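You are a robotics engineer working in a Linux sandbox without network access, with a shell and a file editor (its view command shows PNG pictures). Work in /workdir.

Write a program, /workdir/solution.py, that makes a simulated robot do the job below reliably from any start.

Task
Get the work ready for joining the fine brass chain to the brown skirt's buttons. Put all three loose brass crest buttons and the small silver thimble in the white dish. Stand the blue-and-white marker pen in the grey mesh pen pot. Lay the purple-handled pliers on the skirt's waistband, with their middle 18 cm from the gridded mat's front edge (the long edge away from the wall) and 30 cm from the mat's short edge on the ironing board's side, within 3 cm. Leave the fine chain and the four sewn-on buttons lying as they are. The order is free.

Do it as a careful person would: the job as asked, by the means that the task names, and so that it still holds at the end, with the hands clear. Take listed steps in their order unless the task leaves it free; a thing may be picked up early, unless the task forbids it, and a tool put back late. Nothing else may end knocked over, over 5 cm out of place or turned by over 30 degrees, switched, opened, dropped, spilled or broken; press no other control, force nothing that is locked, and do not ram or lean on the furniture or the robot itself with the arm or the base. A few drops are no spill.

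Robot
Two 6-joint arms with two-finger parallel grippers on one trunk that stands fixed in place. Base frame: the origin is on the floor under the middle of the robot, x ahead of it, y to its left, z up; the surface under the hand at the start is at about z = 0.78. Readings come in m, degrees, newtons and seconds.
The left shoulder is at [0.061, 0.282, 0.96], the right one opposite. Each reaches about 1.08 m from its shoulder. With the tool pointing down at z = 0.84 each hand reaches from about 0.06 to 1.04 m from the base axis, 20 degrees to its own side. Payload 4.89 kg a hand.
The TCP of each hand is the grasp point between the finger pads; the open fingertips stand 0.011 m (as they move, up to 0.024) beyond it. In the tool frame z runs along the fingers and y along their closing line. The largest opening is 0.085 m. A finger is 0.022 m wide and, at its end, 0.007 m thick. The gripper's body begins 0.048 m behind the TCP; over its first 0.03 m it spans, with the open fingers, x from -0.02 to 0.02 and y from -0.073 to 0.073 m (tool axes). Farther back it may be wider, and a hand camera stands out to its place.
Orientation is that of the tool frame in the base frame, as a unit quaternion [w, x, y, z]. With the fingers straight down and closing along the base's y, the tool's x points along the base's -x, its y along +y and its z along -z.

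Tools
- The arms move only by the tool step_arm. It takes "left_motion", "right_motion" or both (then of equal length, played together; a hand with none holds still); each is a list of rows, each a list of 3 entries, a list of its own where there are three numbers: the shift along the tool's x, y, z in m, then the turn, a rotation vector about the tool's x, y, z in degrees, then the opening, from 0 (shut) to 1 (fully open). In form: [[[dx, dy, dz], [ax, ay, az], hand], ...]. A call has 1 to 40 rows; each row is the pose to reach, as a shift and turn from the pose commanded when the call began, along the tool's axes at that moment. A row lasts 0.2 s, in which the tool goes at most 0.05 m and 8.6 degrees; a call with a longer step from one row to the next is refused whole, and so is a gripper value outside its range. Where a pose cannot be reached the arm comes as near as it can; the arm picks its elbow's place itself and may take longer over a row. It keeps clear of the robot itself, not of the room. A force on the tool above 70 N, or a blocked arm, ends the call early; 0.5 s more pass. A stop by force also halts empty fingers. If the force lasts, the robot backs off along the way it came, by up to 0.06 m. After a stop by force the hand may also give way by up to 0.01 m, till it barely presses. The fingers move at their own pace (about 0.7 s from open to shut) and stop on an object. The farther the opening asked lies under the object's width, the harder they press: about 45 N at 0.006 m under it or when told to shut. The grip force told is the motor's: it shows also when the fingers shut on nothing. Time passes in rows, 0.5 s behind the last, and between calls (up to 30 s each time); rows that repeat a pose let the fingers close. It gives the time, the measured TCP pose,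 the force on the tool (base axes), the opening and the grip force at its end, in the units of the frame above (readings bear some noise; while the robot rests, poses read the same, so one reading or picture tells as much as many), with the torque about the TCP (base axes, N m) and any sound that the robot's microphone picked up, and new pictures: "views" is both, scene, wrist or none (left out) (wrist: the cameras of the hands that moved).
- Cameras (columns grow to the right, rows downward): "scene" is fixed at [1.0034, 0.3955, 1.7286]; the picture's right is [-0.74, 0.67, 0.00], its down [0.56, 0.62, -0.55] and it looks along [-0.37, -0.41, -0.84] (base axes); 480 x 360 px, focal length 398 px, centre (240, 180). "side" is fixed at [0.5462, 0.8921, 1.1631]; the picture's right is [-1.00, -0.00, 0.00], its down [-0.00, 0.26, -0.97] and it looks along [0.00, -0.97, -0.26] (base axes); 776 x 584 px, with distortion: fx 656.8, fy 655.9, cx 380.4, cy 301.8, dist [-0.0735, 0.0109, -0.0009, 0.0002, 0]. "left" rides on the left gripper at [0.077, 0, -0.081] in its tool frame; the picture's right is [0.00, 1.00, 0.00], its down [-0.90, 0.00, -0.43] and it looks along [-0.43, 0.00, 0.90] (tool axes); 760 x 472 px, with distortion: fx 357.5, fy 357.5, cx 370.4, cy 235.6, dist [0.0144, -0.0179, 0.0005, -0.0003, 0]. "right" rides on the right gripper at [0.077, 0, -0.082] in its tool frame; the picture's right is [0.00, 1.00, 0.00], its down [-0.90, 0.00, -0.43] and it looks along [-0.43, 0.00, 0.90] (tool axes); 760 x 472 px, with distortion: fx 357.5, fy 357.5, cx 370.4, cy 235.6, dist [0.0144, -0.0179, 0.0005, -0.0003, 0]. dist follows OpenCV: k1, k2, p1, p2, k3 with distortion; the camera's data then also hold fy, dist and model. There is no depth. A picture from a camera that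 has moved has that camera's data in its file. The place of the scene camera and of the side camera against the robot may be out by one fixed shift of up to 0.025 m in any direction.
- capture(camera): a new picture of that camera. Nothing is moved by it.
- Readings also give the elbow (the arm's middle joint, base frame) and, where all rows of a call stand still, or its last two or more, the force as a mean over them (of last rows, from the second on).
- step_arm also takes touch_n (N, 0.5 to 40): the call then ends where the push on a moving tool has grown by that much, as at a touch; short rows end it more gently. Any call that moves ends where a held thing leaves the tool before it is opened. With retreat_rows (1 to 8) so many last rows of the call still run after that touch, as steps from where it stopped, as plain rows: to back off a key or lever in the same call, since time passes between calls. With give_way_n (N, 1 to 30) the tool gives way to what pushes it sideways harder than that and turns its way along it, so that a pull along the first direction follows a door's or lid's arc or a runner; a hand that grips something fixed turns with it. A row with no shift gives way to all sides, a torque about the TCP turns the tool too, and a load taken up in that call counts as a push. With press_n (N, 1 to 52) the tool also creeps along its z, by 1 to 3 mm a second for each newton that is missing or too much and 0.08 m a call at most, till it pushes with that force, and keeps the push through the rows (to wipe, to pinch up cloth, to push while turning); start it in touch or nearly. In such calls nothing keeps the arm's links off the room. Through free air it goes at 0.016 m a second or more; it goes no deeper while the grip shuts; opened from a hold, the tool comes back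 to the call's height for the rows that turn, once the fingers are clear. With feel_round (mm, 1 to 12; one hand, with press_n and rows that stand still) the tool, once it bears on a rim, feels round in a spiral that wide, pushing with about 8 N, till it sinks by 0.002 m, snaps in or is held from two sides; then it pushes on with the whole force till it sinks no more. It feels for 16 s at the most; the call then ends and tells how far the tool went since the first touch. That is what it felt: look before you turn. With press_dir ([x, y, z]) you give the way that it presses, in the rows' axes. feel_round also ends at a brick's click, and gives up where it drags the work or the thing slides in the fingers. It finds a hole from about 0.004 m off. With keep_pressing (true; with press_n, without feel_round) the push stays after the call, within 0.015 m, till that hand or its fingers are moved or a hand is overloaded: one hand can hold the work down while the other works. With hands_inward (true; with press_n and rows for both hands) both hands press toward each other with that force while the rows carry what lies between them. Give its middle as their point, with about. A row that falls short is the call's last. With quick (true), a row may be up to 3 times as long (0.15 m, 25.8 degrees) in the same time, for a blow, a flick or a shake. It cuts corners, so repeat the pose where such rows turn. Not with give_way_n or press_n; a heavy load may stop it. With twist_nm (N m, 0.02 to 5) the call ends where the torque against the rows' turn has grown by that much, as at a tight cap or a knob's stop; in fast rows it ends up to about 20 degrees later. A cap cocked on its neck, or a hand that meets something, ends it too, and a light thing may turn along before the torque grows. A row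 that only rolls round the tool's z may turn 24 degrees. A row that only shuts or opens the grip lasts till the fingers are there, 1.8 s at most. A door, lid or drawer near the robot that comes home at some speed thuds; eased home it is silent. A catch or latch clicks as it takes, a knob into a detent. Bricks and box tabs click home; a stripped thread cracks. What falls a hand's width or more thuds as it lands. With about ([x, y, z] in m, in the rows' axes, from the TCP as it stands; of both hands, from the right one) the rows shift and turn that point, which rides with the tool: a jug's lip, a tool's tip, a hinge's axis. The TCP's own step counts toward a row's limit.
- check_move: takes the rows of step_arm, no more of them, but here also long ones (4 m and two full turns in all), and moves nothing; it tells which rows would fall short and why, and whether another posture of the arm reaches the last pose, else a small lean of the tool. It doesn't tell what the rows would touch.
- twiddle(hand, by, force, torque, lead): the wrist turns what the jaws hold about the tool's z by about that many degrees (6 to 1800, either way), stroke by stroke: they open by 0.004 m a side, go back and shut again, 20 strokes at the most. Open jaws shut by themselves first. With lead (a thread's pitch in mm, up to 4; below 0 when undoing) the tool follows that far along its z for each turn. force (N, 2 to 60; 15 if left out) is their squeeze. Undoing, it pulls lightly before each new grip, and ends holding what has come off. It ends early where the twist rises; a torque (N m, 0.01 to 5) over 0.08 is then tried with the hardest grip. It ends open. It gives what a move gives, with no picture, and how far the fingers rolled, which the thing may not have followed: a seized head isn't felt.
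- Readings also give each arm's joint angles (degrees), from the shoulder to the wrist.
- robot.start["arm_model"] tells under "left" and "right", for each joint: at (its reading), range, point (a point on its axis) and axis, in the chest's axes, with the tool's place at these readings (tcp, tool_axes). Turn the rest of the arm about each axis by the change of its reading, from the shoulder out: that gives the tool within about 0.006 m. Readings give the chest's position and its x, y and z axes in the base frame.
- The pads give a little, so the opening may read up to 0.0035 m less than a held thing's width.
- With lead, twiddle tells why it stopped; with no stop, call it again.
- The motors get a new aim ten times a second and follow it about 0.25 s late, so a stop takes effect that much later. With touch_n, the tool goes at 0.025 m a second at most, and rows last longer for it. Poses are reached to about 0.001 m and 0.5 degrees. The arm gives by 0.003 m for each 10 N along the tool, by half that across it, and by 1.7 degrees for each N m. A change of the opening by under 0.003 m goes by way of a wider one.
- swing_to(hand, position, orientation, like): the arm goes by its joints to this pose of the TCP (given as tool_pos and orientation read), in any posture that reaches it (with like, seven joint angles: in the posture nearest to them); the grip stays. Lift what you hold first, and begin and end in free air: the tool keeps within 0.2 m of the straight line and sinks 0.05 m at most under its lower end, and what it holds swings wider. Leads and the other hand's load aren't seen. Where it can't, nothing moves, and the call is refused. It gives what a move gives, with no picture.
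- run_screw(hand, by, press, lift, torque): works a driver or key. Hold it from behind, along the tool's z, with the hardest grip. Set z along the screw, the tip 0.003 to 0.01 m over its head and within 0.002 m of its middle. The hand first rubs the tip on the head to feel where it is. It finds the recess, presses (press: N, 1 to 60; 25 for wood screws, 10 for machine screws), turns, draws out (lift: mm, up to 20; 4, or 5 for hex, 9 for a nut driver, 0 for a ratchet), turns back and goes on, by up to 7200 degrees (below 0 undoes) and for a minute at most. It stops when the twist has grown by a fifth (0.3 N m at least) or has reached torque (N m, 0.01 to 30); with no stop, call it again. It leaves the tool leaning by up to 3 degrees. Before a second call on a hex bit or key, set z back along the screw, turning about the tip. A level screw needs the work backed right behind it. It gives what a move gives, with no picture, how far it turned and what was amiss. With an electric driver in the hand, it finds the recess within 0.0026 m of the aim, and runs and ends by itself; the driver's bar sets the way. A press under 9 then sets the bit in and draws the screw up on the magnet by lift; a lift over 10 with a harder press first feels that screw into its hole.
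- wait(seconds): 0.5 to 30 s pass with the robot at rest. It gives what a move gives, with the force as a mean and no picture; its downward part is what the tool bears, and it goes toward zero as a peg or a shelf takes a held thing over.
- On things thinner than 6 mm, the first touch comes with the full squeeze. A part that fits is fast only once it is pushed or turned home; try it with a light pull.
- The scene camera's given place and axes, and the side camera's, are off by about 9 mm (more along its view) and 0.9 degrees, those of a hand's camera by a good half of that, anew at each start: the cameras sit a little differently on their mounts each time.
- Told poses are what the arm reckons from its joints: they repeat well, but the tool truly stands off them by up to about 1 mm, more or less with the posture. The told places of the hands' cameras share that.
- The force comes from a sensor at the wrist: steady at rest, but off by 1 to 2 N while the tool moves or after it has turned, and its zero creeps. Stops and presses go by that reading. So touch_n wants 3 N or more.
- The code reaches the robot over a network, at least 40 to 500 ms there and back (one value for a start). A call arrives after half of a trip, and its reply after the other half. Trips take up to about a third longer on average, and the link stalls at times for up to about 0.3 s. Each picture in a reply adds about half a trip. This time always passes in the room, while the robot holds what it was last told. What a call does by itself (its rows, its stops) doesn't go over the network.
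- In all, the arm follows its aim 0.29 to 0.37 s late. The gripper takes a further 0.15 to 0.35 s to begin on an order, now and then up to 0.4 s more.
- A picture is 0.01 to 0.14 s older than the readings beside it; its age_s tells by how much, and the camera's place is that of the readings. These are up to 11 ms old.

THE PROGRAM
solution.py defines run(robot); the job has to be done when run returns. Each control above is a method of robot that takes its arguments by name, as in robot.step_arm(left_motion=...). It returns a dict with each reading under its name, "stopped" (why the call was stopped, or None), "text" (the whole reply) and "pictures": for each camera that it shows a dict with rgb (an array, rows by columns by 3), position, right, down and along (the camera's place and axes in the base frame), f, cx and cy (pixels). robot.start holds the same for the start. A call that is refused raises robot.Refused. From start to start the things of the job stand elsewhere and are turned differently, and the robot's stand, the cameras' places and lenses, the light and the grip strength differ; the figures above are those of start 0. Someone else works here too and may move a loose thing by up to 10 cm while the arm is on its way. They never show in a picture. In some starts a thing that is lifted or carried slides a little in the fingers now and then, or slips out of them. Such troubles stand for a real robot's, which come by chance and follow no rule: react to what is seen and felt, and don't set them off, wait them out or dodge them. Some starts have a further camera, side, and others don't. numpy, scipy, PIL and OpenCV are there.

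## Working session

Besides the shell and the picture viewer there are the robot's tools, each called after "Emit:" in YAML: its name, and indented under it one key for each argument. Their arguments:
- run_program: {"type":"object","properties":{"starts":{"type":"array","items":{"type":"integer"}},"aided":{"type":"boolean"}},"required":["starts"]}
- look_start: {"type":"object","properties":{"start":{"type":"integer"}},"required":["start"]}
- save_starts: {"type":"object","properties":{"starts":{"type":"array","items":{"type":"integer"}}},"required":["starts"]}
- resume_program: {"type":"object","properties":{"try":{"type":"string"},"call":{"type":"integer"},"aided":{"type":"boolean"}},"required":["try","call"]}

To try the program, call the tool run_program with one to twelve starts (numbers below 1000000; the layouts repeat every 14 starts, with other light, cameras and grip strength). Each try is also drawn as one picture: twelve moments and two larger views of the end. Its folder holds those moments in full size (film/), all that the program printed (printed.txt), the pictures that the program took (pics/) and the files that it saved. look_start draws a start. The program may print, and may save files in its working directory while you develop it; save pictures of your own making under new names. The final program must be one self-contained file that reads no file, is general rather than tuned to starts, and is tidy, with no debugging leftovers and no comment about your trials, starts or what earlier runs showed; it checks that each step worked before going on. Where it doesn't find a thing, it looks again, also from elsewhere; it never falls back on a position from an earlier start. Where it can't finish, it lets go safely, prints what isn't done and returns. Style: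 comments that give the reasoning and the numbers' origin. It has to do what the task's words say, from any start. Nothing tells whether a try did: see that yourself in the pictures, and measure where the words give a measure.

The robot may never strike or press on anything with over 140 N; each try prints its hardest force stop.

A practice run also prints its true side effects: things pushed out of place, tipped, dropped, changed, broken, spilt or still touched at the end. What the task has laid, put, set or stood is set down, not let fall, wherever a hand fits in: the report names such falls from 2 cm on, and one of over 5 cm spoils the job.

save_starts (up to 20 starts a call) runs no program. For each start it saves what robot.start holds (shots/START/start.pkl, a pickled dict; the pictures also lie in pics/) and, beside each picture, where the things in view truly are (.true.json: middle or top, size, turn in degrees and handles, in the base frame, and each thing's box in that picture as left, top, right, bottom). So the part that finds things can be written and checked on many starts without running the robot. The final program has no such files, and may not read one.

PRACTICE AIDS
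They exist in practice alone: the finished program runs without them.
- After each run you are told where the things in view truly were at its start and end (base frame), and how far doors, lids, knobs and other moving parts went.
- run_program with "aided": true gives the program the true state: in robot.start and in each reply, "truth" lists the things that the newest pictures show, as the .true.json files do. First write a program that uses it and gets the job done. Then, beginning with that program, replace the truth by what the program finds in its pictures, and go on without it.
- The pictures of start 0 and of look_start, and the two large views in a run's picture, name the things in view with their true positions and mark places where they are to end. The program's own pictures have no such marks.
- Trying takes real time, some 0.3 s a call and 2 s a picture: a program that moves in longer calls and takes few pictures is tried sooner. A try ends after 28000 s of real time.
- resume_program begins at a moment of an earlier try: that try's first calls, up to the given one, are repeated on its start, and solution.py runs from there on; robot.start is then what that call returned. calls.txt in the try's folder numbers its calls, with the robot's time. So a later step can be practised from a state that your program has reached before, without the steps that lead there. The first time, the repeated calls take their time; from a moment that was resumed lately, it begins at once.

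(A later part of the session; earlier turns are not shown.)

```bash
cd /workdir && sed -n 1,420p dev/core.py
```

```text
"""Get the skirt's work table ready: buttons and thimble into the dish, pliers onto the
waistband, marker into the pen pot.

Everything is found with the two hand cameras. Each thing is looked at again from close by
just before it is gripped, its hold is checked by the fingers' opening, and the result is
checked in a new picture. A thing that was moved or has slipped is searched for and taken anew.
The left hand works on the left half of the table (buttons, thimble), the right hand on the
right half (pliers, marker). Lengths are in metres and angles in degrees; "height" is above
the table. The sizes of the things are measured from top views of them.
"""
import itertools
from collections import namedtuple

import cv2
import numpy as np
from scipy.optimize import least_squares
from scipy.spatial.transform import Rotation

TABLE = 0.78            # from the robot's description; every grip feels for the exact surface
MAT_THICK = 0.002
BARE_STRIP = 0.272      # from the table's front edge to the mat's
MAX_OPEN = 0.085
FROM_FRONT, FROM_SIDE = 0.18, 0.30      # the pliers' place on the mat, from the task
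BUTTONS = 3

Pose = namedtuple("Pose", "pos yaw lean")
Spot = namedtuple("Spot", "xy yaw score")


# ---------------------------------------------------------------- geometry

def heading(angle):
    return np.array([np.cos(np.radians(angle)), np.sin(np.radians(angle))])


def wrap(angle):
    return (angle + 180) % 360 - 180


def wrap_line(angle):
    """The same for a line, which has no front or back: between -90 and 90."""
    return wrap(2 * angle) / 2


def ramp(x, zero, one):
    return np.clip((x - zero) / (one - zero), 0, 1)


def vertex(before, peak, after):
    """Where a parabola through three samples peaks, in samples from the middle one."""
    return np.clip(0.5 * (before - after) / min(before - 2 * peak + after, -1e-9), -0.5, 0.5)


def tool_axes(yaw, lean):
    """Fingers down, the camera looking along yaw; a lean above 0 tips the fingers toward it."""
    return (Rotation.from_euler("z", yaw, degrees=True).as_matrix() @ np.diag([-1.0, 1.0, -1.0])
            @ Rotation.from_euler("y", lean, degrees=True).as_matrix())


def pose_at(xy, height, yaw, lean=0, point=(0, 0, 0)):
    """The pose that brings a point of the tool frame to xy at that height."""
    return Pose(np.array([*xy, TABLE + height]) - tool_axes(yaw, lean) @ point, yaw, lean)


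def raised(pose, rise):
    return pose._replace(pos=pose.pos + [0, 0, rise])


def blend(a, b, share):
    return Pose(*(x + share * (y - x) for x, y in zip(a, b)))


def apart(a, b):
    return np.linalg.norm(b.pos - a.pos) > 0.002 or np.hypot(b.yaw - a.yaw, b.lean - a.lean) > 1


def window(xy, half):
    return np.asarray(xy) - half, np.asarray(xy) + half


def grid(lo, hi, res):
    count = np.int32(np.round((hi - lo) / res))
    return np.meshgrid(lo[0] + res * np.arange(count[0]), lo[1] + res * np.arange(count[1]),
                       indexing="ij")


def peaks(score, least, res):
    """A map's inner cells that beat all within 12 mm (no two things are nearer), best first."""
    size = 2 * int(0.012 / res) + 1
    peak = (score > least) & (score == cv2.dilate(score, np.ones((size, size))))
    return sorted(np.argwhere(peak[1:-1, 1:-1]) + 1, key=lambda cell: -score[tuple(cell)])


def tip_reach(opening):
    """The fingertips swing outward as they close: 0.011 beyond the TCP open, 0.024 shut."""
    return np.interp(opening, [0.025, 0.038, 0.051, 0.068, 0.085],
                     [0.024, 0.0226, 0.0205, 0.0166, 0.011])


def finger_boxes(opening):
    """Boxes (two corners, tool frame) round each finger's tip, shank, knuckle and links."""
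    tip, gap = tip_reach(opening), opening / 2
    finger = [((-0.011, gap, tip - 0.008), (0.011, gap + 0.0075, tip)),
              ((-0.011, gap, tip - 0.040), (0.011, gap + 0.014, tip - 0.008)),
              ((-0.019, gap, tip - 0.058), (0.019, gap + 0.030, tip - 0.040)),
              ((-0.019, 0.010, -0.095), (0.019, 0.073, tip - 0.058))]
    return [np.array(box) * [1, side, 1] for box in finger for side in (1, -1)]


def hand_points(opening):
    """Points at most 8 mm apart that fill the fingers, the gripper's body and the camera."""
    boxes = finger_boxes(opening) + [((-0.052, -0.038, -0.13), (0.04, 0.038, -0.08)),
                                     ((0.04, -0.02, -0.12), (0.10, 0.02, -0.08))]
    return np.array([p for box in boxes for p in itertools.product(
        *(np.linspace(a, b, int(abs(b - a) / 0.008) + 2) for a, b in zip(*box)))])


def clearance(pose, points, posts):
    """The least gap between tool points and upright cylinders (x, y, radius, height)."""
    world = pose.pos + points @ tool_axes(pose.yaw, pose.lean).T
    gap = 1.0
    for x, y, radius, height in posts:
        beside = np.hypot(world[:, 0] - x, world[:, 1] - y) - radius
        gap = min(gap, np.maximum(beside, world[:, 2] - TABLE - height).min())
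    return gap


# ---------------------------------------------------------------- pictures

def tones(image):
    """Log colour as (warm, green, light): the first two hardly change with shade or exposure."""
    r, g, b = np.moveaxis(np.log(np.float32(image) + 8), -1, 0)
    return np.stack([r - b, g - (r + b) / 2, (r + g + b) / 3], -1)


class View:
    """One picture of a hand camera, with the pose and opening of the hand that took it."""

    def __init__(self, picture, tcp, tool, opening):
        self.rgb = np.ascontiguousarray(picture["rgb"])
        self.told_pos = np.array(picture["position"], float)
        self.told_axes = np.array([picture[k] for k in ("right", "down", "along")], float).T
        self.focal = np.array([picture["f"], picture.get("fy", picture["f"])])
        self.centre = np.array([picture["cx"], picture["cy"]])
        self.dist = picture.get("dist", np.zeros(5))
        self.fingers = [tcp + np.array(list(itertools.product(*box.T))).clip(-0.07) @ tool.T
                        for box in finger_boxes(opening)]
        self.wood = np.zeros(3, np.float32)
        self.correct(np.zeros(6), margin=40)

    def camera(self, mount):
        """The camera's place and axes, given its mount's error (shift and turn, its own axes)."""
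        return (self.told_pos + self.told_axes @ mount[:3],
                self.told_axes @ Rotation.from_rotvec(mount[3:]).as_matrix())

    def correct(self, mount, margin=13):
        """Apply a mount error, and blank the fingers with a border that many pixels wide."""
        self.pos, self.axes = self.camera(mount)
        self.free = np.ones(self.rgb.shape[:2], np.uint8)
        for corners in self.fingers:
            hull = cv2.convexHull(np.int32(self.project(corners)))
            cv2.fillConvexPoly(self.free, hull, 0)
            cv2.polylines(self.free, [hull], True, 0, margin)

    def project(self, points):
        local = (points - self.pos) @ self.axes
        depth = np.maximum(local[..., 2], 1e-3)
        x, y = local[..., 0] / depth, local[..., 1] / depth
        k1, k2, p1, p2, k3 = self.dist
        r = np.minimum(x * x + y * y, 2.0)      # the lens formula holds only inside the picture
        gain = 1 + r * (k1 + r * (k2 + r * k3))
        bent = [x * gain + 2 * p1 * x * y + p2 * (r + 2 * x * x),
                y * gain + 2 * p2 * x * y + p1 * (r + 2 * y * y)]
        return np.stack(bent, -1) * self.focal + self.centre

    def plan(self, lo, hi, height, res):
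        """The picture redrawn as a top view of a level plane, and where that plane is seen."""
        x, y = grid(lo, hi, res)
        pixels = np.float32(self.project(np.stack([x, y, np.full_like(x, TABLE + height)], -1)))
        image = cv2.remap(self.rgb, pixels, None, cv2.INTER_LINEAR, None, cv2.BORDER_REPLICATE)
        return image, cv2.remap(self.free, pixels, None, cv2.INTER_NEAREST) > 0


def same_points(a, b, lo, hi, reach):
    """Patches of grain and print found in both views, at most reach mm apart.

    Gives their rays in each camera's axes, and their heights (mat or bare wood, by colour).
    """
    res, half = 0.001, 16
    wide = half + reach
    (image, seen), (other, seen_too) = a.plan(lo, hi, 0, res), b.plan(lo, hi, 0, res)
    grain, grain_too = (cv2.GaussianBlur(light, (0, 0), 0.8) - cv2.GaussianBlur(light, (0, 0), 5)
                        for light in (tones(image)[..., 2], tones(other)[..., 2]))
    shared = cv2.erode(np.uint8(seen & seen_too), np.ones((2 * wide + 1,) * 2), borderValue=0)
    corners = cv2.goodFeaturesToTrack(grain, 120, 0.002, 14, mask=shared, blockSize=15)
    found = []
    for col, row in np.int32([] if corners is None else corners[:, 0]):
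        patch = np.s_[row - half:row + half + 1, col - half:col + half + 1]
        around = np.s_[row - wide:row + wide + 1, col - wide:col + wide + 1]
        fit = cv2.matchTemplate(grain_too[around], grain[patch], cv2.TM_CCOEFF_NORMED)
        i, j = np.unravel_index(fit.argmax(), fit.shape)
        if fit[i, j] > 0.7 and 0 < i < 2 * reach and 0 < j < 2 * reach:
            red, _, blue = image[patch].mean((0, 1))
            found.append([row, col, row + i - reach + vertex(*fit[i - 1:i + 2, j]),
                          col + j - reach + vertex(*fit[i, j - 1:j + 2]),
                          MAT_THICK * (blue > 0.8 * red)])
    found = np.reshape(found, (-1, 5))
    rays = [(np.c_[lo + cells * res, np.full(len(found), TABLE)] - view.pos) @ view.axes
            for view, cells in ((a, found[:, :2]), (b, found[:, 2:4]))]
    return *rays, found[:, 4]


def calibrate(views, lo, hi):
    """The mount error that makes one camera's views of the table agree with each other.

    The camera sits some 5 mm and 0.5 degrees off its told place, too much for a button. The
    first pass allows for all of that; the second is narrow enough to rule out the next grid line.
    """
    mount, expected = np.zeros(6), np.repeat([0.005, 0.01], 3)

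    def landing(view, rays, heights, error):
        pos, axes = view.camera(error)
        rays = rays @ axes.T
        return pos[:2] + rays[:, :2] * ((TABLE + heights - pos[2]) / rays[:, 2])[:, None]

    def gaps(error, pairs):
        misses = [landing(a, rays, heights, error) - landing(b, others, heights, error)
                  for a, b, rays, others, heights in pairs]
        return np.r_[np.concatenate(misses).ravel(), 0.0003 * error / expected]

    for reach in (18, 4):
        pairs = [(a, b, *same_points(a, b, lo, hi, reach))
                 for a, b in itertools.combinations(views, 2)]
        for scale in (0.003, 0.001, 0.0004):    # ever harder on matches that aren't on the table
            mount = least_squares(gaps, mount, args=(pairs,), loss="cauchy", f_scale=scale,
                                  x_scale=0.01).x
        for view in views:
            view.correct(mount)
    return mount


def wood_tone(views):
    """Bare wood fills most of the table's front strip; all colours are judged against it."""
    plans = [view.plan(np.array([0.45, -0.6]), np.array([0.70, 0.6]), 0, 0.005) for view in views]
    return np.median(np.concatenate([tones(image[seen]) for image, seen in plans]), 0)


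def mosaic(views, lo, hi, height, res):
    """Tones against the wood's in one top view; near and steep views count most."""
    x, y = grid(lo, hi, res)
    total = weight = 0
    for view in views:
        image, seen = view.plan(lo, hi, height, res)
        above = view.pos[2] - TABLE - height
        far = (x - view.pos[0]) ** 2 + (y - view.pos[1]) ** 2 + above ** 2
        share = np.float32(seen * above ** 2 / far ** 3)[..., None]
        total, weight = total + share * (tones(image) - view.wood), weight + share
    return total / np.maximum(weight, 1e-9), weight[..., 0] > 0


# ---------------------------------------------------------------- finding round things

# rings: (height, radius, the part of it that shows as an edge), which make up the outline.
# bands: (height, inner radius, outer radius, range of warm, range of green), colours that must
# hold. Against the wood, neutral white or grey is about -0.45 warm and -0.04 green, the mat's
# navy -0.8 and -0.09, brass 0 and +0.05, the skirt -0.25 and -0.19.
# In a single view a low wide rim looks like a high narrow one, so dish and pot want two views.
Round = namedtuple("Round", "res least views rings bands")
ROUND = {
    # Its back shows rings within rings. The second band keeps out the buttons sewn to the skirt.
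    "button": Round(0.001, 0.28, 1,
                    [(0.0035, r, "all") for r in (0.0105, 0.010, 0.0085, 0.006, 0.004)],
                    [(0.003, 0, 0.008, (-0.28, 0.4), (0.015, 0.10)),
                     (0.003, 0.014, 0.020, (-1.5, 0.5), (-0.125, 0.2))]),
    # A cone that mirrors its surroundings, so it may be anything from grey to the wood's colour.
    "thimble": Round(0.001, 0.44, 1,
                     [(0.022, 0.0047, "all"), (0.001, 0.0088, "near"), (0.006, 0.008, "sides"),
                      (0.011, 0.0074, "sides"), (0.016, 0.0066, "sides")],
                     [(0.011, 0, 0.005, (-0.54, 0.08), (-0.065, 0.012))]),
    "dish": Round(0.002, 0.5, 2, [(0.0195, 0.0497, "all")],
                  [(0.016, 0.034, 0.045, (-0.62, -0.2), (-0.12, 0.03))]),
    "pot": Round(0.002, 0.45, 2,
                 [(0.097, 0.040, "all"), (0.097, 0.037, "all"), (0.003, 0.0405, "near"),
                  (0.030, 0.040, "sides"), (0.065, 0.040, "sides")],
                 [(0.097, 0.035, 0.040, (-0.72, -0.12), (-0.12, 0.03))]),
}


def edge_field(image):
    """Edge directions as vectors of doubled angle: about 1 long for a clear edge, 0 for none."""
    smooth = cv2.GaussianBlur(tones(image), (0, 0), 0.8) * np.float32([1, 2, 1])
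    gx, gy = np.gradient(smooth, axis=(0, 1))
    power = (gx * gx + gy * gy).sum(-1) + 0.04 ** 2
    return (gx * gx - gy * gy).sum(-1) / power, (2 * gx * gy).sum(-1) / power


def outline_fit(view, rings, lo, hi, res):
    """For every place: how well the edges follow an outline there, and how much of it is seen."""
    pad = int(max(radius for _, radius, _ in rings) / res) + 3
    x, y = grid(lo, hi, res)
    away = np.arctan2(y - view.pos[1], x - view.pos[0])
    fields, fit, seen, whole = {}, 0, 0, 0
    for height in {height for height, _, _ in rings}:
        image, free = view.plan(lo - pad * res, hi + pad * res, height, res)
        fields[height] = np.float32(np.dstack([*edge_field(image), free]) * free[..., None])
    for angle in range(0, 360, 15):
        facing = np.cos(away - np.radians(angle))
        shown = {"all": np.float32(1), "near": np.float32(facing < 0.3),
                 "sides": np.float32(abs(facing) < 0.27)}
        for height, radius, part in rings:
            down, across = -pad - radius * heading(angle) / res
            field = cv2.warpAffine(fields[height], np.array([[1, 0, across], [0, 1, down]]),
                                   x.shape[::-1])
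            fit = fit + shown[part] * (field[..., :2] @ np.float32(heading(2 * angle)))
            seen, whole = seen + shown[part] * field[..., 2], whole + shown[part]
    return fit / whole, seen / whole


def band_holds(views, xy, band):
    height, inner, outer, warm, green = band
    res = outer / 12
    colour, seen = mosaic(views, *window(xy, outer), height, res)
    x, y = grid(*window((0, 0), outer), res)
    inside = seen & (np.hypot(x, y) >= inner) & (np.hypot(x, y) <= outer)
    if not inside.any():
        return False
    mean = colour[inside].mean(0)
    return warm[0] < mean[0] < warm[1] and green[0] < mean[1] < green[1]


def find_round(views, kind, lo, hi):
    """The places between lo and hi where a round thing of that kind shows, best first."""
    fit, seen = np.sum([outline_fit(view, kind.rings, lo, hi, kind.res) for view in views], 0)
    # In a single, close view the fingers may hide half of the outline.
    score = np.float32(fit / np.maximum(seen, kind.views if len(views) > 1 else 0.55))
    spots = []
    for i, j in peaks(score, kind.least, kind.res):
        cell = [i + vertex(*score[i - 1:i + 2, j]), j + vertex(*score[i, j - 1:j + 2])]
        xy = lo + kind.res * np.array(cell)
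        if all(band_holds(views, xy, band) for band in kind.bands):
            spots.append(Spot(xy, 0.0, score[i, j]))
    return spots


def find_tipped_thimble(views, lo, hi):
    """The same for a thimble on its side, which from above shows two flanks, a base and a dome."""
    res, pad, height = 0.001, 15, 0.0075
    # Points of that outline: x and y in mm, and the direction across the edge.
    outline = np.array([(x, side * np.interp(x, [-11, 7], [8.6, 6.4]), side * 83)
                        for x in range(-10, 8) for side in (1, -1)]
                       + [(-11, y, 0) for y in np.linspace(-7, 7, 12)]
                       + [(*((7, 0) + (4, 6.2) * heading(a)), 0.8 * a) for a in range(-70, 71, 10)])
    plans = [view.plan(lo - pad * res, hi + pad * res, height, res) for view in views]
    field = sum(np.dstack(edge_field(image)) * seen[..., None] for image, seen in plans)
    field = np.float32(field / np.maximum(sum(seen for _, seen in plans), 2)[..., None])
    scores = []
    for yaw in range(0, 360, 10):
        stencil = np.zeros((2 * pad + 1, 2 * pad + 1, 2), np.float32)
        cells = np.int32(np.round(outline[:, :2] @ [heading(yaw), heading(yaw + 90)])) + pad
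        np.add.at(stencil, tuple(cells.T), heading(2 * (outline[:, 2] + yaw)).T / len(outline))
        scores.append(cv2.matchTemplate(field, stencil, cv2.TM_CCORR))
    score, best = np.max(scores, 0), np.argmax(scores, 0)
    spots = [Spot(lo + res * np.array([i, j]), wrap_line(10.0 * best[i, j]), score[i, j])
             for i, j in peaks(score, 0.5, res)]
    return [spot for spot in spots
            if band_holds(views, spot.xy, (height, 0, 0.005, (-0.54, 0.15), (-0.065, 0.04)))]


def loop_direction(view, xy):
    """The way the 4 mm wire loop on a button's back runs: across the slopes of light on it."""
    half, res = 0.006, 0.0002
    light = tones(view.plan(*window(xy, half), 0.0062, res)[0])[..., 2]
    gx, gy = np.gradient(cv2.GaussianBlur(light, (0, 0), 0.8))
    weight = np.exp(-0.5 * (np.hypot(*grid(*window((0, 0), half), res)) / 0.0012) ** 2)
    return wrap_line(np.angle((weight * (gx + 1j * gy) ** 2).sum(), deg=True) / 2 + 90)


# ---------------------------------------------------------------- finding flat things

def strip(start, end, *offsets):
    """Points on lines along a thing's axis; the arguments are in mm."""
    return np.array([(x, y) for x in range(start, end + 1, 2) for y in offsets]) / 1000


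def handles(offset, end=0):
    """Points offset mm outside the middle lines of the pliers' handles, from the pivot back."""
    x = np.arange(-76, end + 1, 2)
    y = np.interp(x, [-77, -65, -50, -40, -30, -20, -10, 0],
                  [21.5, 22.7, 21, 18.5, 14.5, 9.5, 6.5, 11]) + offset
    return np.r_[np.c_[x, y], np.c_[x, -y]] / 1000


def paints(colour):
    """How far each place has the marker's blue and white, and the purple of the handles."""
    warm, green, _ = np.moveaxis(colour, -1, 0)
    return {"blue": ramp(warm, -0.75, -1.25),
            "white": ramp(warm, -0.15, -0.35) * ramp(warm, -0.95, -0.7) * ramp(green, -0.25, -0.15),
            "purple": ramp(green, -0.20, -0.33) * ramp(warm, -0.25, -0.40)}


# parts: (paint, points, weight); a weight below 0 marks where that paint must not be.
Flat = namedtuple("Flat", "height least parts")
FLAT = {
    # 135 mm long, x from its middle toward the 48 mm cap; the other end is blue for 8 mm.
    "marker": Flat(0.009, 0.6, [
        ("blue", strip(22, 66, -7, -3, 3, 7), 0.5),
        ("blue", np.r_[strip(22, 66, -15, 15), strip(72, 78, -6, 0, 6), strip(8, 16, -4, 4)], -0.7),
        ("white", strip(-56, 14, -6, -2, 2, 6), 0.35), ("white", strip(-56, 14, -13, 13), -0.15),
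        ("blue", strip(-66, -62, -4, 0, 4), 0.15), ("blue", strip(-56, 6, -4, 4), -0.3)]),
    # x from the pivot toward the nose; a spring holds the handles at this spread.
    "pliers": Flat(0.005, 0.55, [("purple", np.r_[handles(-1), handles(1)], 1.0),
                                 ("purple", np.r_[handles(8), handles(-8, -24)], -1.0)]),
}


def flat_fits(views, kind, lo, hi, res, yaws):
    """The places between lo and hi where a flat thing fits better than nearby, best first."""
    pad = int(0.085 / res)                      # no part lies farther from a thing's origin
    colour, seen = mosaic(views, lo - pad * res, hi + pad * res, kind.height, res)
    maps = {paint: np.float32(share * seen) for paint, share in paints(colour).items()}
```

```bash
cd /workdir && sed -n 420,800p dev/core.py
```

```text
    maps = {paint: np.float32(share * seen) for paint, share in paints(colour).items()}
    scores = []
    for yaw in yaws:
        stencils = {paint: np.zeros((2 * pad + 1,) * 2, np.float32) for paint, _, _ in kind.parts}
        for paint, points, weight in kind.parts:
            cells = np.round(points @ [heading(yaw), heading(yaw + 90)] / res) + pad
            np.add.at(stencils[paint], tuple(np.int32(cells).T), weight / len(points))
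        scores.append(sum(cv2.matchTemplate(maps[paint], stencil, cv2.TM_CCORR)
                          for paint, stencil in stencils.items()))
    score, best = np.max(scores, 0), np.argmax(scores, 0)
    return [Spot(lo + res * np.array([i, j]), wrap(yaws[best[i, j]]), score[i, j])
            for i, j in peaks(score, 0.8 * kind.least, res)]


def find_flat(views, kind, lo, hi):
    """The places between lo and hi where a flat thing of that kind shows, best first."""
    spots = []
    for rough in flat_fits(views, kind, lo, hi, 0.002, range(0, 360, 6)):
        spots += flat_fits(views, kind, *window(rough.xy, 0.008), 0.001,
                           rough.yaw + np.arange(-6, 7))[:1]
    return sorted((spot for spot in spots if spot.score > kind.least), key=lambda spot: -spot.score)


def find(views, name, lo, hi, strictness=1.0, slack=0.0):
    """strictness scales the least score; slack widens the greens that a round thing may have."""
    if name in FLAT:
        return find_flat(views, FLAT[name]._replace(least=strictness * FLAT[name].least), lo, hi)
    kind = ROUND[name]
    bands = [(*band, np.add(green, [-slack, slack])) for *band, green in kind.bands]
    return find_round(views, kind._replace(least=strictness * kind.least, bands=bands), lo, hi)


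def find_pliers_place(views):
    """Where the pliers' middle belongs, with the mat's yaw; None unless both edges show.

    An edge is a straight run of wood beside the mat's navy border. The wall is ahead of the
    robot and the ironing board on its right, so the two edges face -x and -y.
    """
    lo, hi, res = np.array([0.55, -0.85]), np.array([1.15, 0.45]), 0.002
    colour, seen = mosaic(views, lo, hi, MAT_THICK, res)
    wood = ramp(colour[..., 0], -0.35, -0.15) * seen
    navy = ramp(colour[..., 0], -0.35, -0.55) * ramp(colour[..., 2], -0.1, -0.4) * seen
    cells = np.stack(grid(lo, hi, res), -1)

    def edge(yaw, axis):
        """The length, offset and yaw of the longest edge across that direction."""
        step = np.roll(wood, 2, axis) * np.roll(navy, -2, axis)
        bins = np.int32(np.round((cells @ heading(yaw) + 2) / res))
        votes = np.convolve(np.bincount(bins.ravel(), step.ravel()), np.ones(3) / 3, "same")
        return votes.max() * res, votes.argmax() * res - 2, yaw

    front_length, front, yaw = max(edge(yaw, 0) for yaw in np.arange(-20, 20.1, 0.25))
    side_length, side, _ = edge(yaw + 90, 1)
    if front_length < 0.25 or side_length < 0.07:
        return None
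    xy = (front + FROM_FRONT) * heading(yaw) + (side + FROM_SIDE) * heading(yaw + 90)
    return Spot(xy, yaw, side_length)


# ---------------------------------------------------------------- one hand

# What a hand holds: where it was gripped, the least opening that still means "held", and
# points on its underside (tool frame).
Load = namedtuple("Load", "pose width points")


class Hand:
    def __init__(self, robot, side):
        self.robot, self.side, self.state = robot, side, robot.start
        self.mirror = 1 if side == "left" else -1
        self.opening = MAX_OPEN                 # as asked for; sent along with every row
        self.turned = 0.0                       # keeps the yaw continuous beyond 180 degrees
        self.load = self.mount = self.wood = None
        self.surveys = 0

    @property
    def axes(self):
        w, x, y, z = self.state[self.side + "_orientation"]
        return Rotation.from_quat([x, y, z, w]).as_matrix()

    @property
    def pose(self):
        _, across, along = self.axes.T
        yaw = self.turned + wrap(np.degrees(np.arctan2(-across[0], across[1])) - self.turned)
        lean = np.degrees(np.arctan2(-along[:2] @ heading(yaw), -along[2]))
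        return Pose(np.array(self.state[self.side + "_tool_pos"]), yaw, lean)

    @property
    def width(self):
        return self.state[self.side + "_grip_width"]

    @property
    def dropped(self):
        return self.load is not None and self.width < self.load.width

    def rows(self, poses):
        pos, back = self.pose.pos, self.axes.T
        return [[(back @ (pose.pos - pos)).tolist(),
                 Rotation.from_matrix(back @ tool_axes(pose.yaw, pose.lean))
                 .as_rotvec(degrees=True).tolist(), self.opening / MAX_OPEN] for pose in poses]

    def step(self, rows, **options):
        """Run rows and say why they stopped. After a call that broke off, read the arm anew."""
        try:
            self.state = self.robot.step_arm(**{self.side + "_motion": rows}, **options)
            return self.state["stopped"] or ""
        except self.robot.Refused:
            self.state = self.robot.wait(seconds=0.5)
            return "refused"

    def move(self, goal, speed=0.045, touch=None):
        """Go straight to a pose, by at most speed per row; False if something stopped the hand.

        Free moves start and end softly, which makes their middle 1.5 times as fast as their mean.
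        """
        for _ in range(4):
            start = self.pose
            turn = np.hypot(goal.yaw - start.yaw, goal.lean - start.lean)
            count = int(1.5 * max(np.linalg.norm(goal.pos - start.pos) / speed, turn / 8)) + 1
            shares = np.arange(1, count + 1)[:40] / count
            if not touch:
                shares = shares ** 2 * (3 - 2 * shares)
            stopped = self.step(self.rows([blend(start, goal, share) for share in shares]),
                                **({"touch_n": touch} if touch else {}))
            self.turned = blend(start, goal, shares[-1] / 2).yaw
            self.turned = self.pose.yaw
            again = stopped == "refused" or ("left the tool" in stopped and self.load is None)
            if not again and (stopped or count <= 40):
                return not stopped
        return False

    def reaches(self, *poses):
        """Whether the arm, as it is bent now, can pass through these poses."""
        legs = zip((self.pose, *poses), poses)
        rows = self.rows([blend(a, b, share) for a, b in legs for share in (0.25, 0.5, 0.75, 1)])
        try:
            reply = self.robot.check_move(**{self.side + "_motion": rows})
        except self.robot.Refused:
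            return False
        return "every row is in reach" in reply["text"]

    def skim(self, goal, points, posts):
        """How far toward the goal the hand can go without rising, 12 mm clear of the posts."""
        start = end = self.pose
        level = Pose(np.append(goal.pos[:2], start.pos[2]), goal.yaw, start.lean)
        for share in np.linspace(0, 1, 41):
            if clearance(blend(start, level, share), points, posts) < 0.012:
                break
            end = blend(start, level, share)
        return end if self.reaches(end) else start

    def route(self, goal, posts):
        """Up, across and down, 8 mm clear of the posts.

        A load stays low as long as it can, so that it comes to no harm if it slips. An empty hand
        crosses the table above a pot with the marker in it, wherever that may stand by now.
        """
        start, points = self.pose, hand_points(self.opening)
        level = max(start.pos[2], goal.pos[2])
        if self.load is not None:
            points = np.r_[hand_points(self.width), self.load.points]
            start = self.skim(goal, points, posts)
        elif np.linalg.norm((goal.pos - start.pos)[:2]) > 0.06:
            level = max(level, TABLE + 0.18)
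        for z in level + np.arange(0, 0.25, 0.01):
            up, over = raised(start, z - start.pos[2]), raised(goal, z - goal.pos[2])
            if all(clearance(blend(up, over, share), points, posts) > 0.008
                   for share in np.linspace(0, 1, 25)):
                break
        way = [self.pose, start, up, over]
        return [b for a, b in zip(way, way[1:]) if apart(a, b) and apart(b, goal)] + [goal]

    def travel(self, goal, posts):
        """Go to a pose round the posts; False if the hand didn't get there with its load."""
        for pose in self.route(goal, posts):
            if not self.move(pose, 0.045 if self.load is None else 0.025) or self.dropped:
                return False
        return np.linalg.norm(self.pose.pos - goal.pos) < 0.006

    def grip(self, opening):
        self.opening = opening
        self.step([[[0, 0, 0], [0, 0, 0], opening / MAX_OPEN]])

    def take(self, pose, back_off, squeezes, widths, underside):
        """Grip at a pose whose fingertips are on the table; True if the thing comes up too.

        The fingers feel for the surface and back off from it, then close through the squeezes
        till they stall. The opening must end between the widths. underside is in the base frame.
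        """
        self.move(raised(pose, 0.012))
        self.move(raised(pose, -0.008), 0.003, touch=4)
        # Cloth on the mat is the highest that anything lies on; above that a finger is on a thing.
        if self.pose.pos[2] < pose.pos[2] + 0.009:
            self.move(raised(self.pose, back_off))
            opening = self.opening
            for squeeze in squeezes:
                self.grip(squeeze)
                if self.width > squeeze + 0.003:
                    break
            if widths[0] < self.width < widths[1]:
                offsets = underside - self.pose.pos
                least = max(widths[0], self.opening + 0.25 * (self.width - self.opening))
                self.load = Load(self.pose, least, offsets @ self.axes)
                # Just off the table, with room for a long thing to sag by 6 degrees.
                lift = 0.008 + 0.1 * np.hypot(*offsets[:, :2].T).max()
                if self.move(raised(self.pose, lift), 0.006) and not self.dropped:
                    return True
            self.load = None
            self.grip(opening)
        self.move(raised(self.pose, 0.02))
        return False

    def set_down(self, pose, retreat=0.05):
        """Lower the load to a pose, or until it touches, and let go; False if it left early."""
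        self.move(raised(pose, 0.012), 0.015)
        if not self.dropped:
            self.move(pose, 0.003, touch=3)
        if self.dropped:
            return False
        self.release(retreat)
        return True

    def release(self, retreat, gap=0.007):
        """Open by the gap, wait 1.2 s for the late gripper, and draw back along the fingers."""
        start = self.pose
        away = start._replace(pos=start.pos - retreat * self.axes[:, 2])
        self.opening, self.load = min(self.width + gap, MAX_OPEN), None
        shares = [0] * 6 + [0.05, 0.15, 0.35, 0.6, 0.85, 1]
        if self.step(self.rows([blend(start, away, share) for share in shares])):
            self.grip(self.opening)
            self.move(away, 0.02)

    def look(self):
        picture = self.robot.capture(camera=self.side)["pictures"][self.side]
        view = View(picture, self.pose.pos, self.axes, self.width)
        if self.mount is not None:
            view.correct(self.mount)
            view.wood = self.wood
        return view

    def look_down(self, xy, height, yaw, posts):
        """A picture with xy nearly under the camera; at arm's length the hand leans out to it."""
        if self.load is None:
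            self.opening = MAX_OPEN
        poses = [pose_at(xy + ahead * heading(yaw), height, yaw, lean)
                 for ahead, lean in ((0.03, 0), (-0.02, -12))]
        self.travel(next((pose for pose in poses if self.reaches(pose)), poses[-1]), posts)
        return self.look()

    def survey(self, posts):
        """Overlapping views of this hand's half of the table; the first ones calibrate it.

        They differ in height, yaw and lean, so that each part of the mount's error shows.
        Each later survey is shifted another way, so that glare and shade fall elsewhere.
        """
        views, shift = [], 0.06 * min(self.surveys, 1) * heading(140 * self.surveys)
        self.surveys += 1
        if self.load is None:
            self.opening = MAX_OPEN
        for x, y, height, yaw, lean in ((0.60, 0.52, 0.32, 0, 0), (0.50, 0.42, 0.28, 0, 0),
                                        (0.50, 0.10, 0.28, 0, 0), (0.66, 0.20, 0.22, 70, 12),
                                        (0.66, 0.36, 0.22, -70, -10), (0.78, 0.46, 0.24, 0, 0),
                                        (0.76, 0.22, 0.22, 0, 0)):
            xy = shift + (x, self.mirror * y)
            self.travel(pose_at(xy, height, self.mirror * yaw, lean), posts)
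            views.append(self.look())
        if self.mount is None:
            self.mount = calibrate(views, np.array([0.40, -0.75]), np.array([1.0, 0.75]))
            self.wood = wood_tone(views)
            for view in views:
                view.wood = self.wood
        return views

    def park(self, posts):
        """Beside the trunk, off the table and out of the other arm's way."""
        self.opening = MAX_OPEN
        self.travel(pose_at((0.33, self.mirror * 0.55), 0.37, 0), posts)


# ---------------------------------------------------------------- the job

# The buttons lie face down. The rim, 2.5 mm thick and round, works out of any grip, but the wire
# loop on the back holds well if the pads meet it within 20 degrees of flat on. The picture gives
# its direction about that well, so further tries fan out: (turn, fingertips over the table).
# The fingertips pass just over the rim; the low tries are for a button that lies otherwise.
BUTTON_TRIES = ((0, 0.0027), (0, 0.0027), (28, 0.0027), (-28, 0.0027), (0, 0.001),
                (56, 0.0027), (-56, 0.0027), (90, 0.001))
DISH_FLOOR, DISH_SPOT = 0.004, 0.016    # four spots this far out fit its flat floor, 23 mm apart
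CARRY = 0.030                           # underside of a load: 1 cm over the dish's rim
PLIERS_NECK, PLIERS_MIDDLE = 0.009, 0.023       # behind the pivot
# The marker is gripped 20 mm from one end by a hand that leans 30 degrees away from the other.
# Leaning 48 degrees the other way hangs it 12 degrees off upright, the camera clear of the pot.
MARKER_HALF, MARKER_HOLD, GRIP_LEAN, POT_LEAN = 0.0675, 0.047, 30, -48
POT_RIM = 0.098
# Where else a long thing can be pinched: the marker's ends, the pliers' nose and each handle.
ENDS = {"marker": [(0.052, 0), (-0.052, 0)],
        "pliers": [(-0.064, 0.0225), (-0.064, -0.0225), (0.012, 0)]}
HALVES = {"left": (np.array([0.39, -0.25]), np.array([0.97, 0.70])),
          "right": (np.array([0.39, -0.70]), np.array([0.97, 0.28]))}


def leaning_grip(xy, yaw, lean):
    """The pads hold 17 mm beyond the TCP; leaning, their low corners are 8 mm under that."""
    return pose_at(xy, MAT_THICK + 0.008, yaw, lean, (0, 0, 0.017))


class Job:
    def __init__(self, robot):
        self.left, self.right = Hand(robot, "left"), Hand(robot, "right")
        # The dish, the pot and whatever is not yet where it belongs.
        self.seen = {name: [] for name in ("dish", "pot", "pliers", "marker", "button", "thimble")}
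        self.pliers_place = None
        self.in_dish = []                       # buttons, from the dish's middle
        self.thimble_handled = self.thimble_tipped = self.thimble_put = self.pot_filled = False
        self.shut_width = 0.0                   # what the left fingers read with nothing in them

    # ------------------------------------------------------------ what is where

    def posts(self, but=None):
        """All known things but one as upright cylinders (x, y, radius, height)."""
        shapes = {"dish": [(0, 0.051, 0.021)] + [(0, 0.03, 0.027)] * self.thimble_put,
                  "pot": [(0, 0.055, 0.142) if self.pot_filled else (0, 0.042, POT_RIM)],
                  "button": [(0, 0.0105, 0.008)], "thimble": [(0, 0.012, 0.024)],
                  "marker": [(x, 0.011, 0.022) for x in np.linspace(-0.058, 0.058, 11)],
                  "pliers": [(0.022, 0.011, 0.01), (0, 0.014, 0.01), (-0.025, 0.018, 0.01),
                             (-0.055, 0.028, 0.01)]}
        return [(*(spot.xy + along * heading(spot.yaw)), radius, height)
                for name, spots in self.seen.items() for spot in spots if spot is not but
                for along, radius, height in shapes[name]]

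    def belongs(self, name, spot):
        """Whether a thing seen there is already where the task wants it."""
        if name in ("button", "thimble"):
            return any(np.linalg.norm(spot.xy - dish.xy) < 0.045 for dish in self.seen["dish"])
        if name == "pliers" and self.pliers_place is not None:
            middle = spot.xy - PLIERS_MIDDLE * heading(spot.yaw)
            return np.linalg.norm(middle - self.pliers_place.xy) < 0.018    # the task allows 0.03
        if name == "marker":                    # leaning in the pot, it looks much as if it lay
            return any(np.linalg.norm(spot.xy - pot.xy) < 0.048 for pot in self.seen["pot"])
        return False

    def note(self, name, views, lo, hi):
        """Replace what is known of a kind of thing between lo and hi by what the views show."""
        kept = [spot for spot in self.seen[name] if (spot.xy < lo).any() or (spot.xy > hi).any()]
        self.seen[name] = []
        found = [spot for spot in find(views, name, lo, hi) if not self.belongs(name, spot)]
        if name == "thimble":
            found = list(filter(self.lies_alone, found))
            self.thimble_tipped = not found and self.thimble_handled
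            if self.thimble_tipped:
                found = list(filter(self.lies_alone, find_tipped_thimble(views, lo, hi)))
        self.seen[name] = (found + kept)[:BUTTONS if name == "button" else 1]

    def lies_alone(self, spot):
        """Bits of bigger things, and of the table's edge, can look much like the thimble."""
        place = self.pliers_place
        if place and (place.xy - spot.xy) @ heading(place.yaw) > FROM_FRONT + BARE_STRIP:
            return False
        return all(np.hypot(*(spot.xy - post[:2])) > post[2] for post in self.posts())

    def search_near(self, hand, name, xy):
        """Look from three sides at all places where a thing pushed or dropped at xy may be."""
        views = [hand.look_down(xy, 0.21, yaw, self.posts()) for yaw in (-70, 0, 70)]
        self.note(name, views, *window(xy, 0.15))

    def search_all(self, hand, *names):
        """Survey the hand's half; if a thing doesn't show for sure, look closer at likely spots."""
        views = hand.survey(self.posts())
        for name in names:
            self.note(name, views, *HALVES[hand.side])
            if self.seen[name]:
                continue
            # Shade weakens an outline, and the lamp's glare washes out a colour.
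            doubtful = [spot for spot in find(views, name, *HALVES[hand.side], 0.65, 0.02)
                        if not self.belongs(name, spot)]
            for spot in doubtful[:6]:
                if not self.seen[name]:
                    view = hand.look_down(spot.xy, 0.16, 0, self.posts())
                    self.note(name, [view], *window(spot.xy, 0.02))
        return views
```

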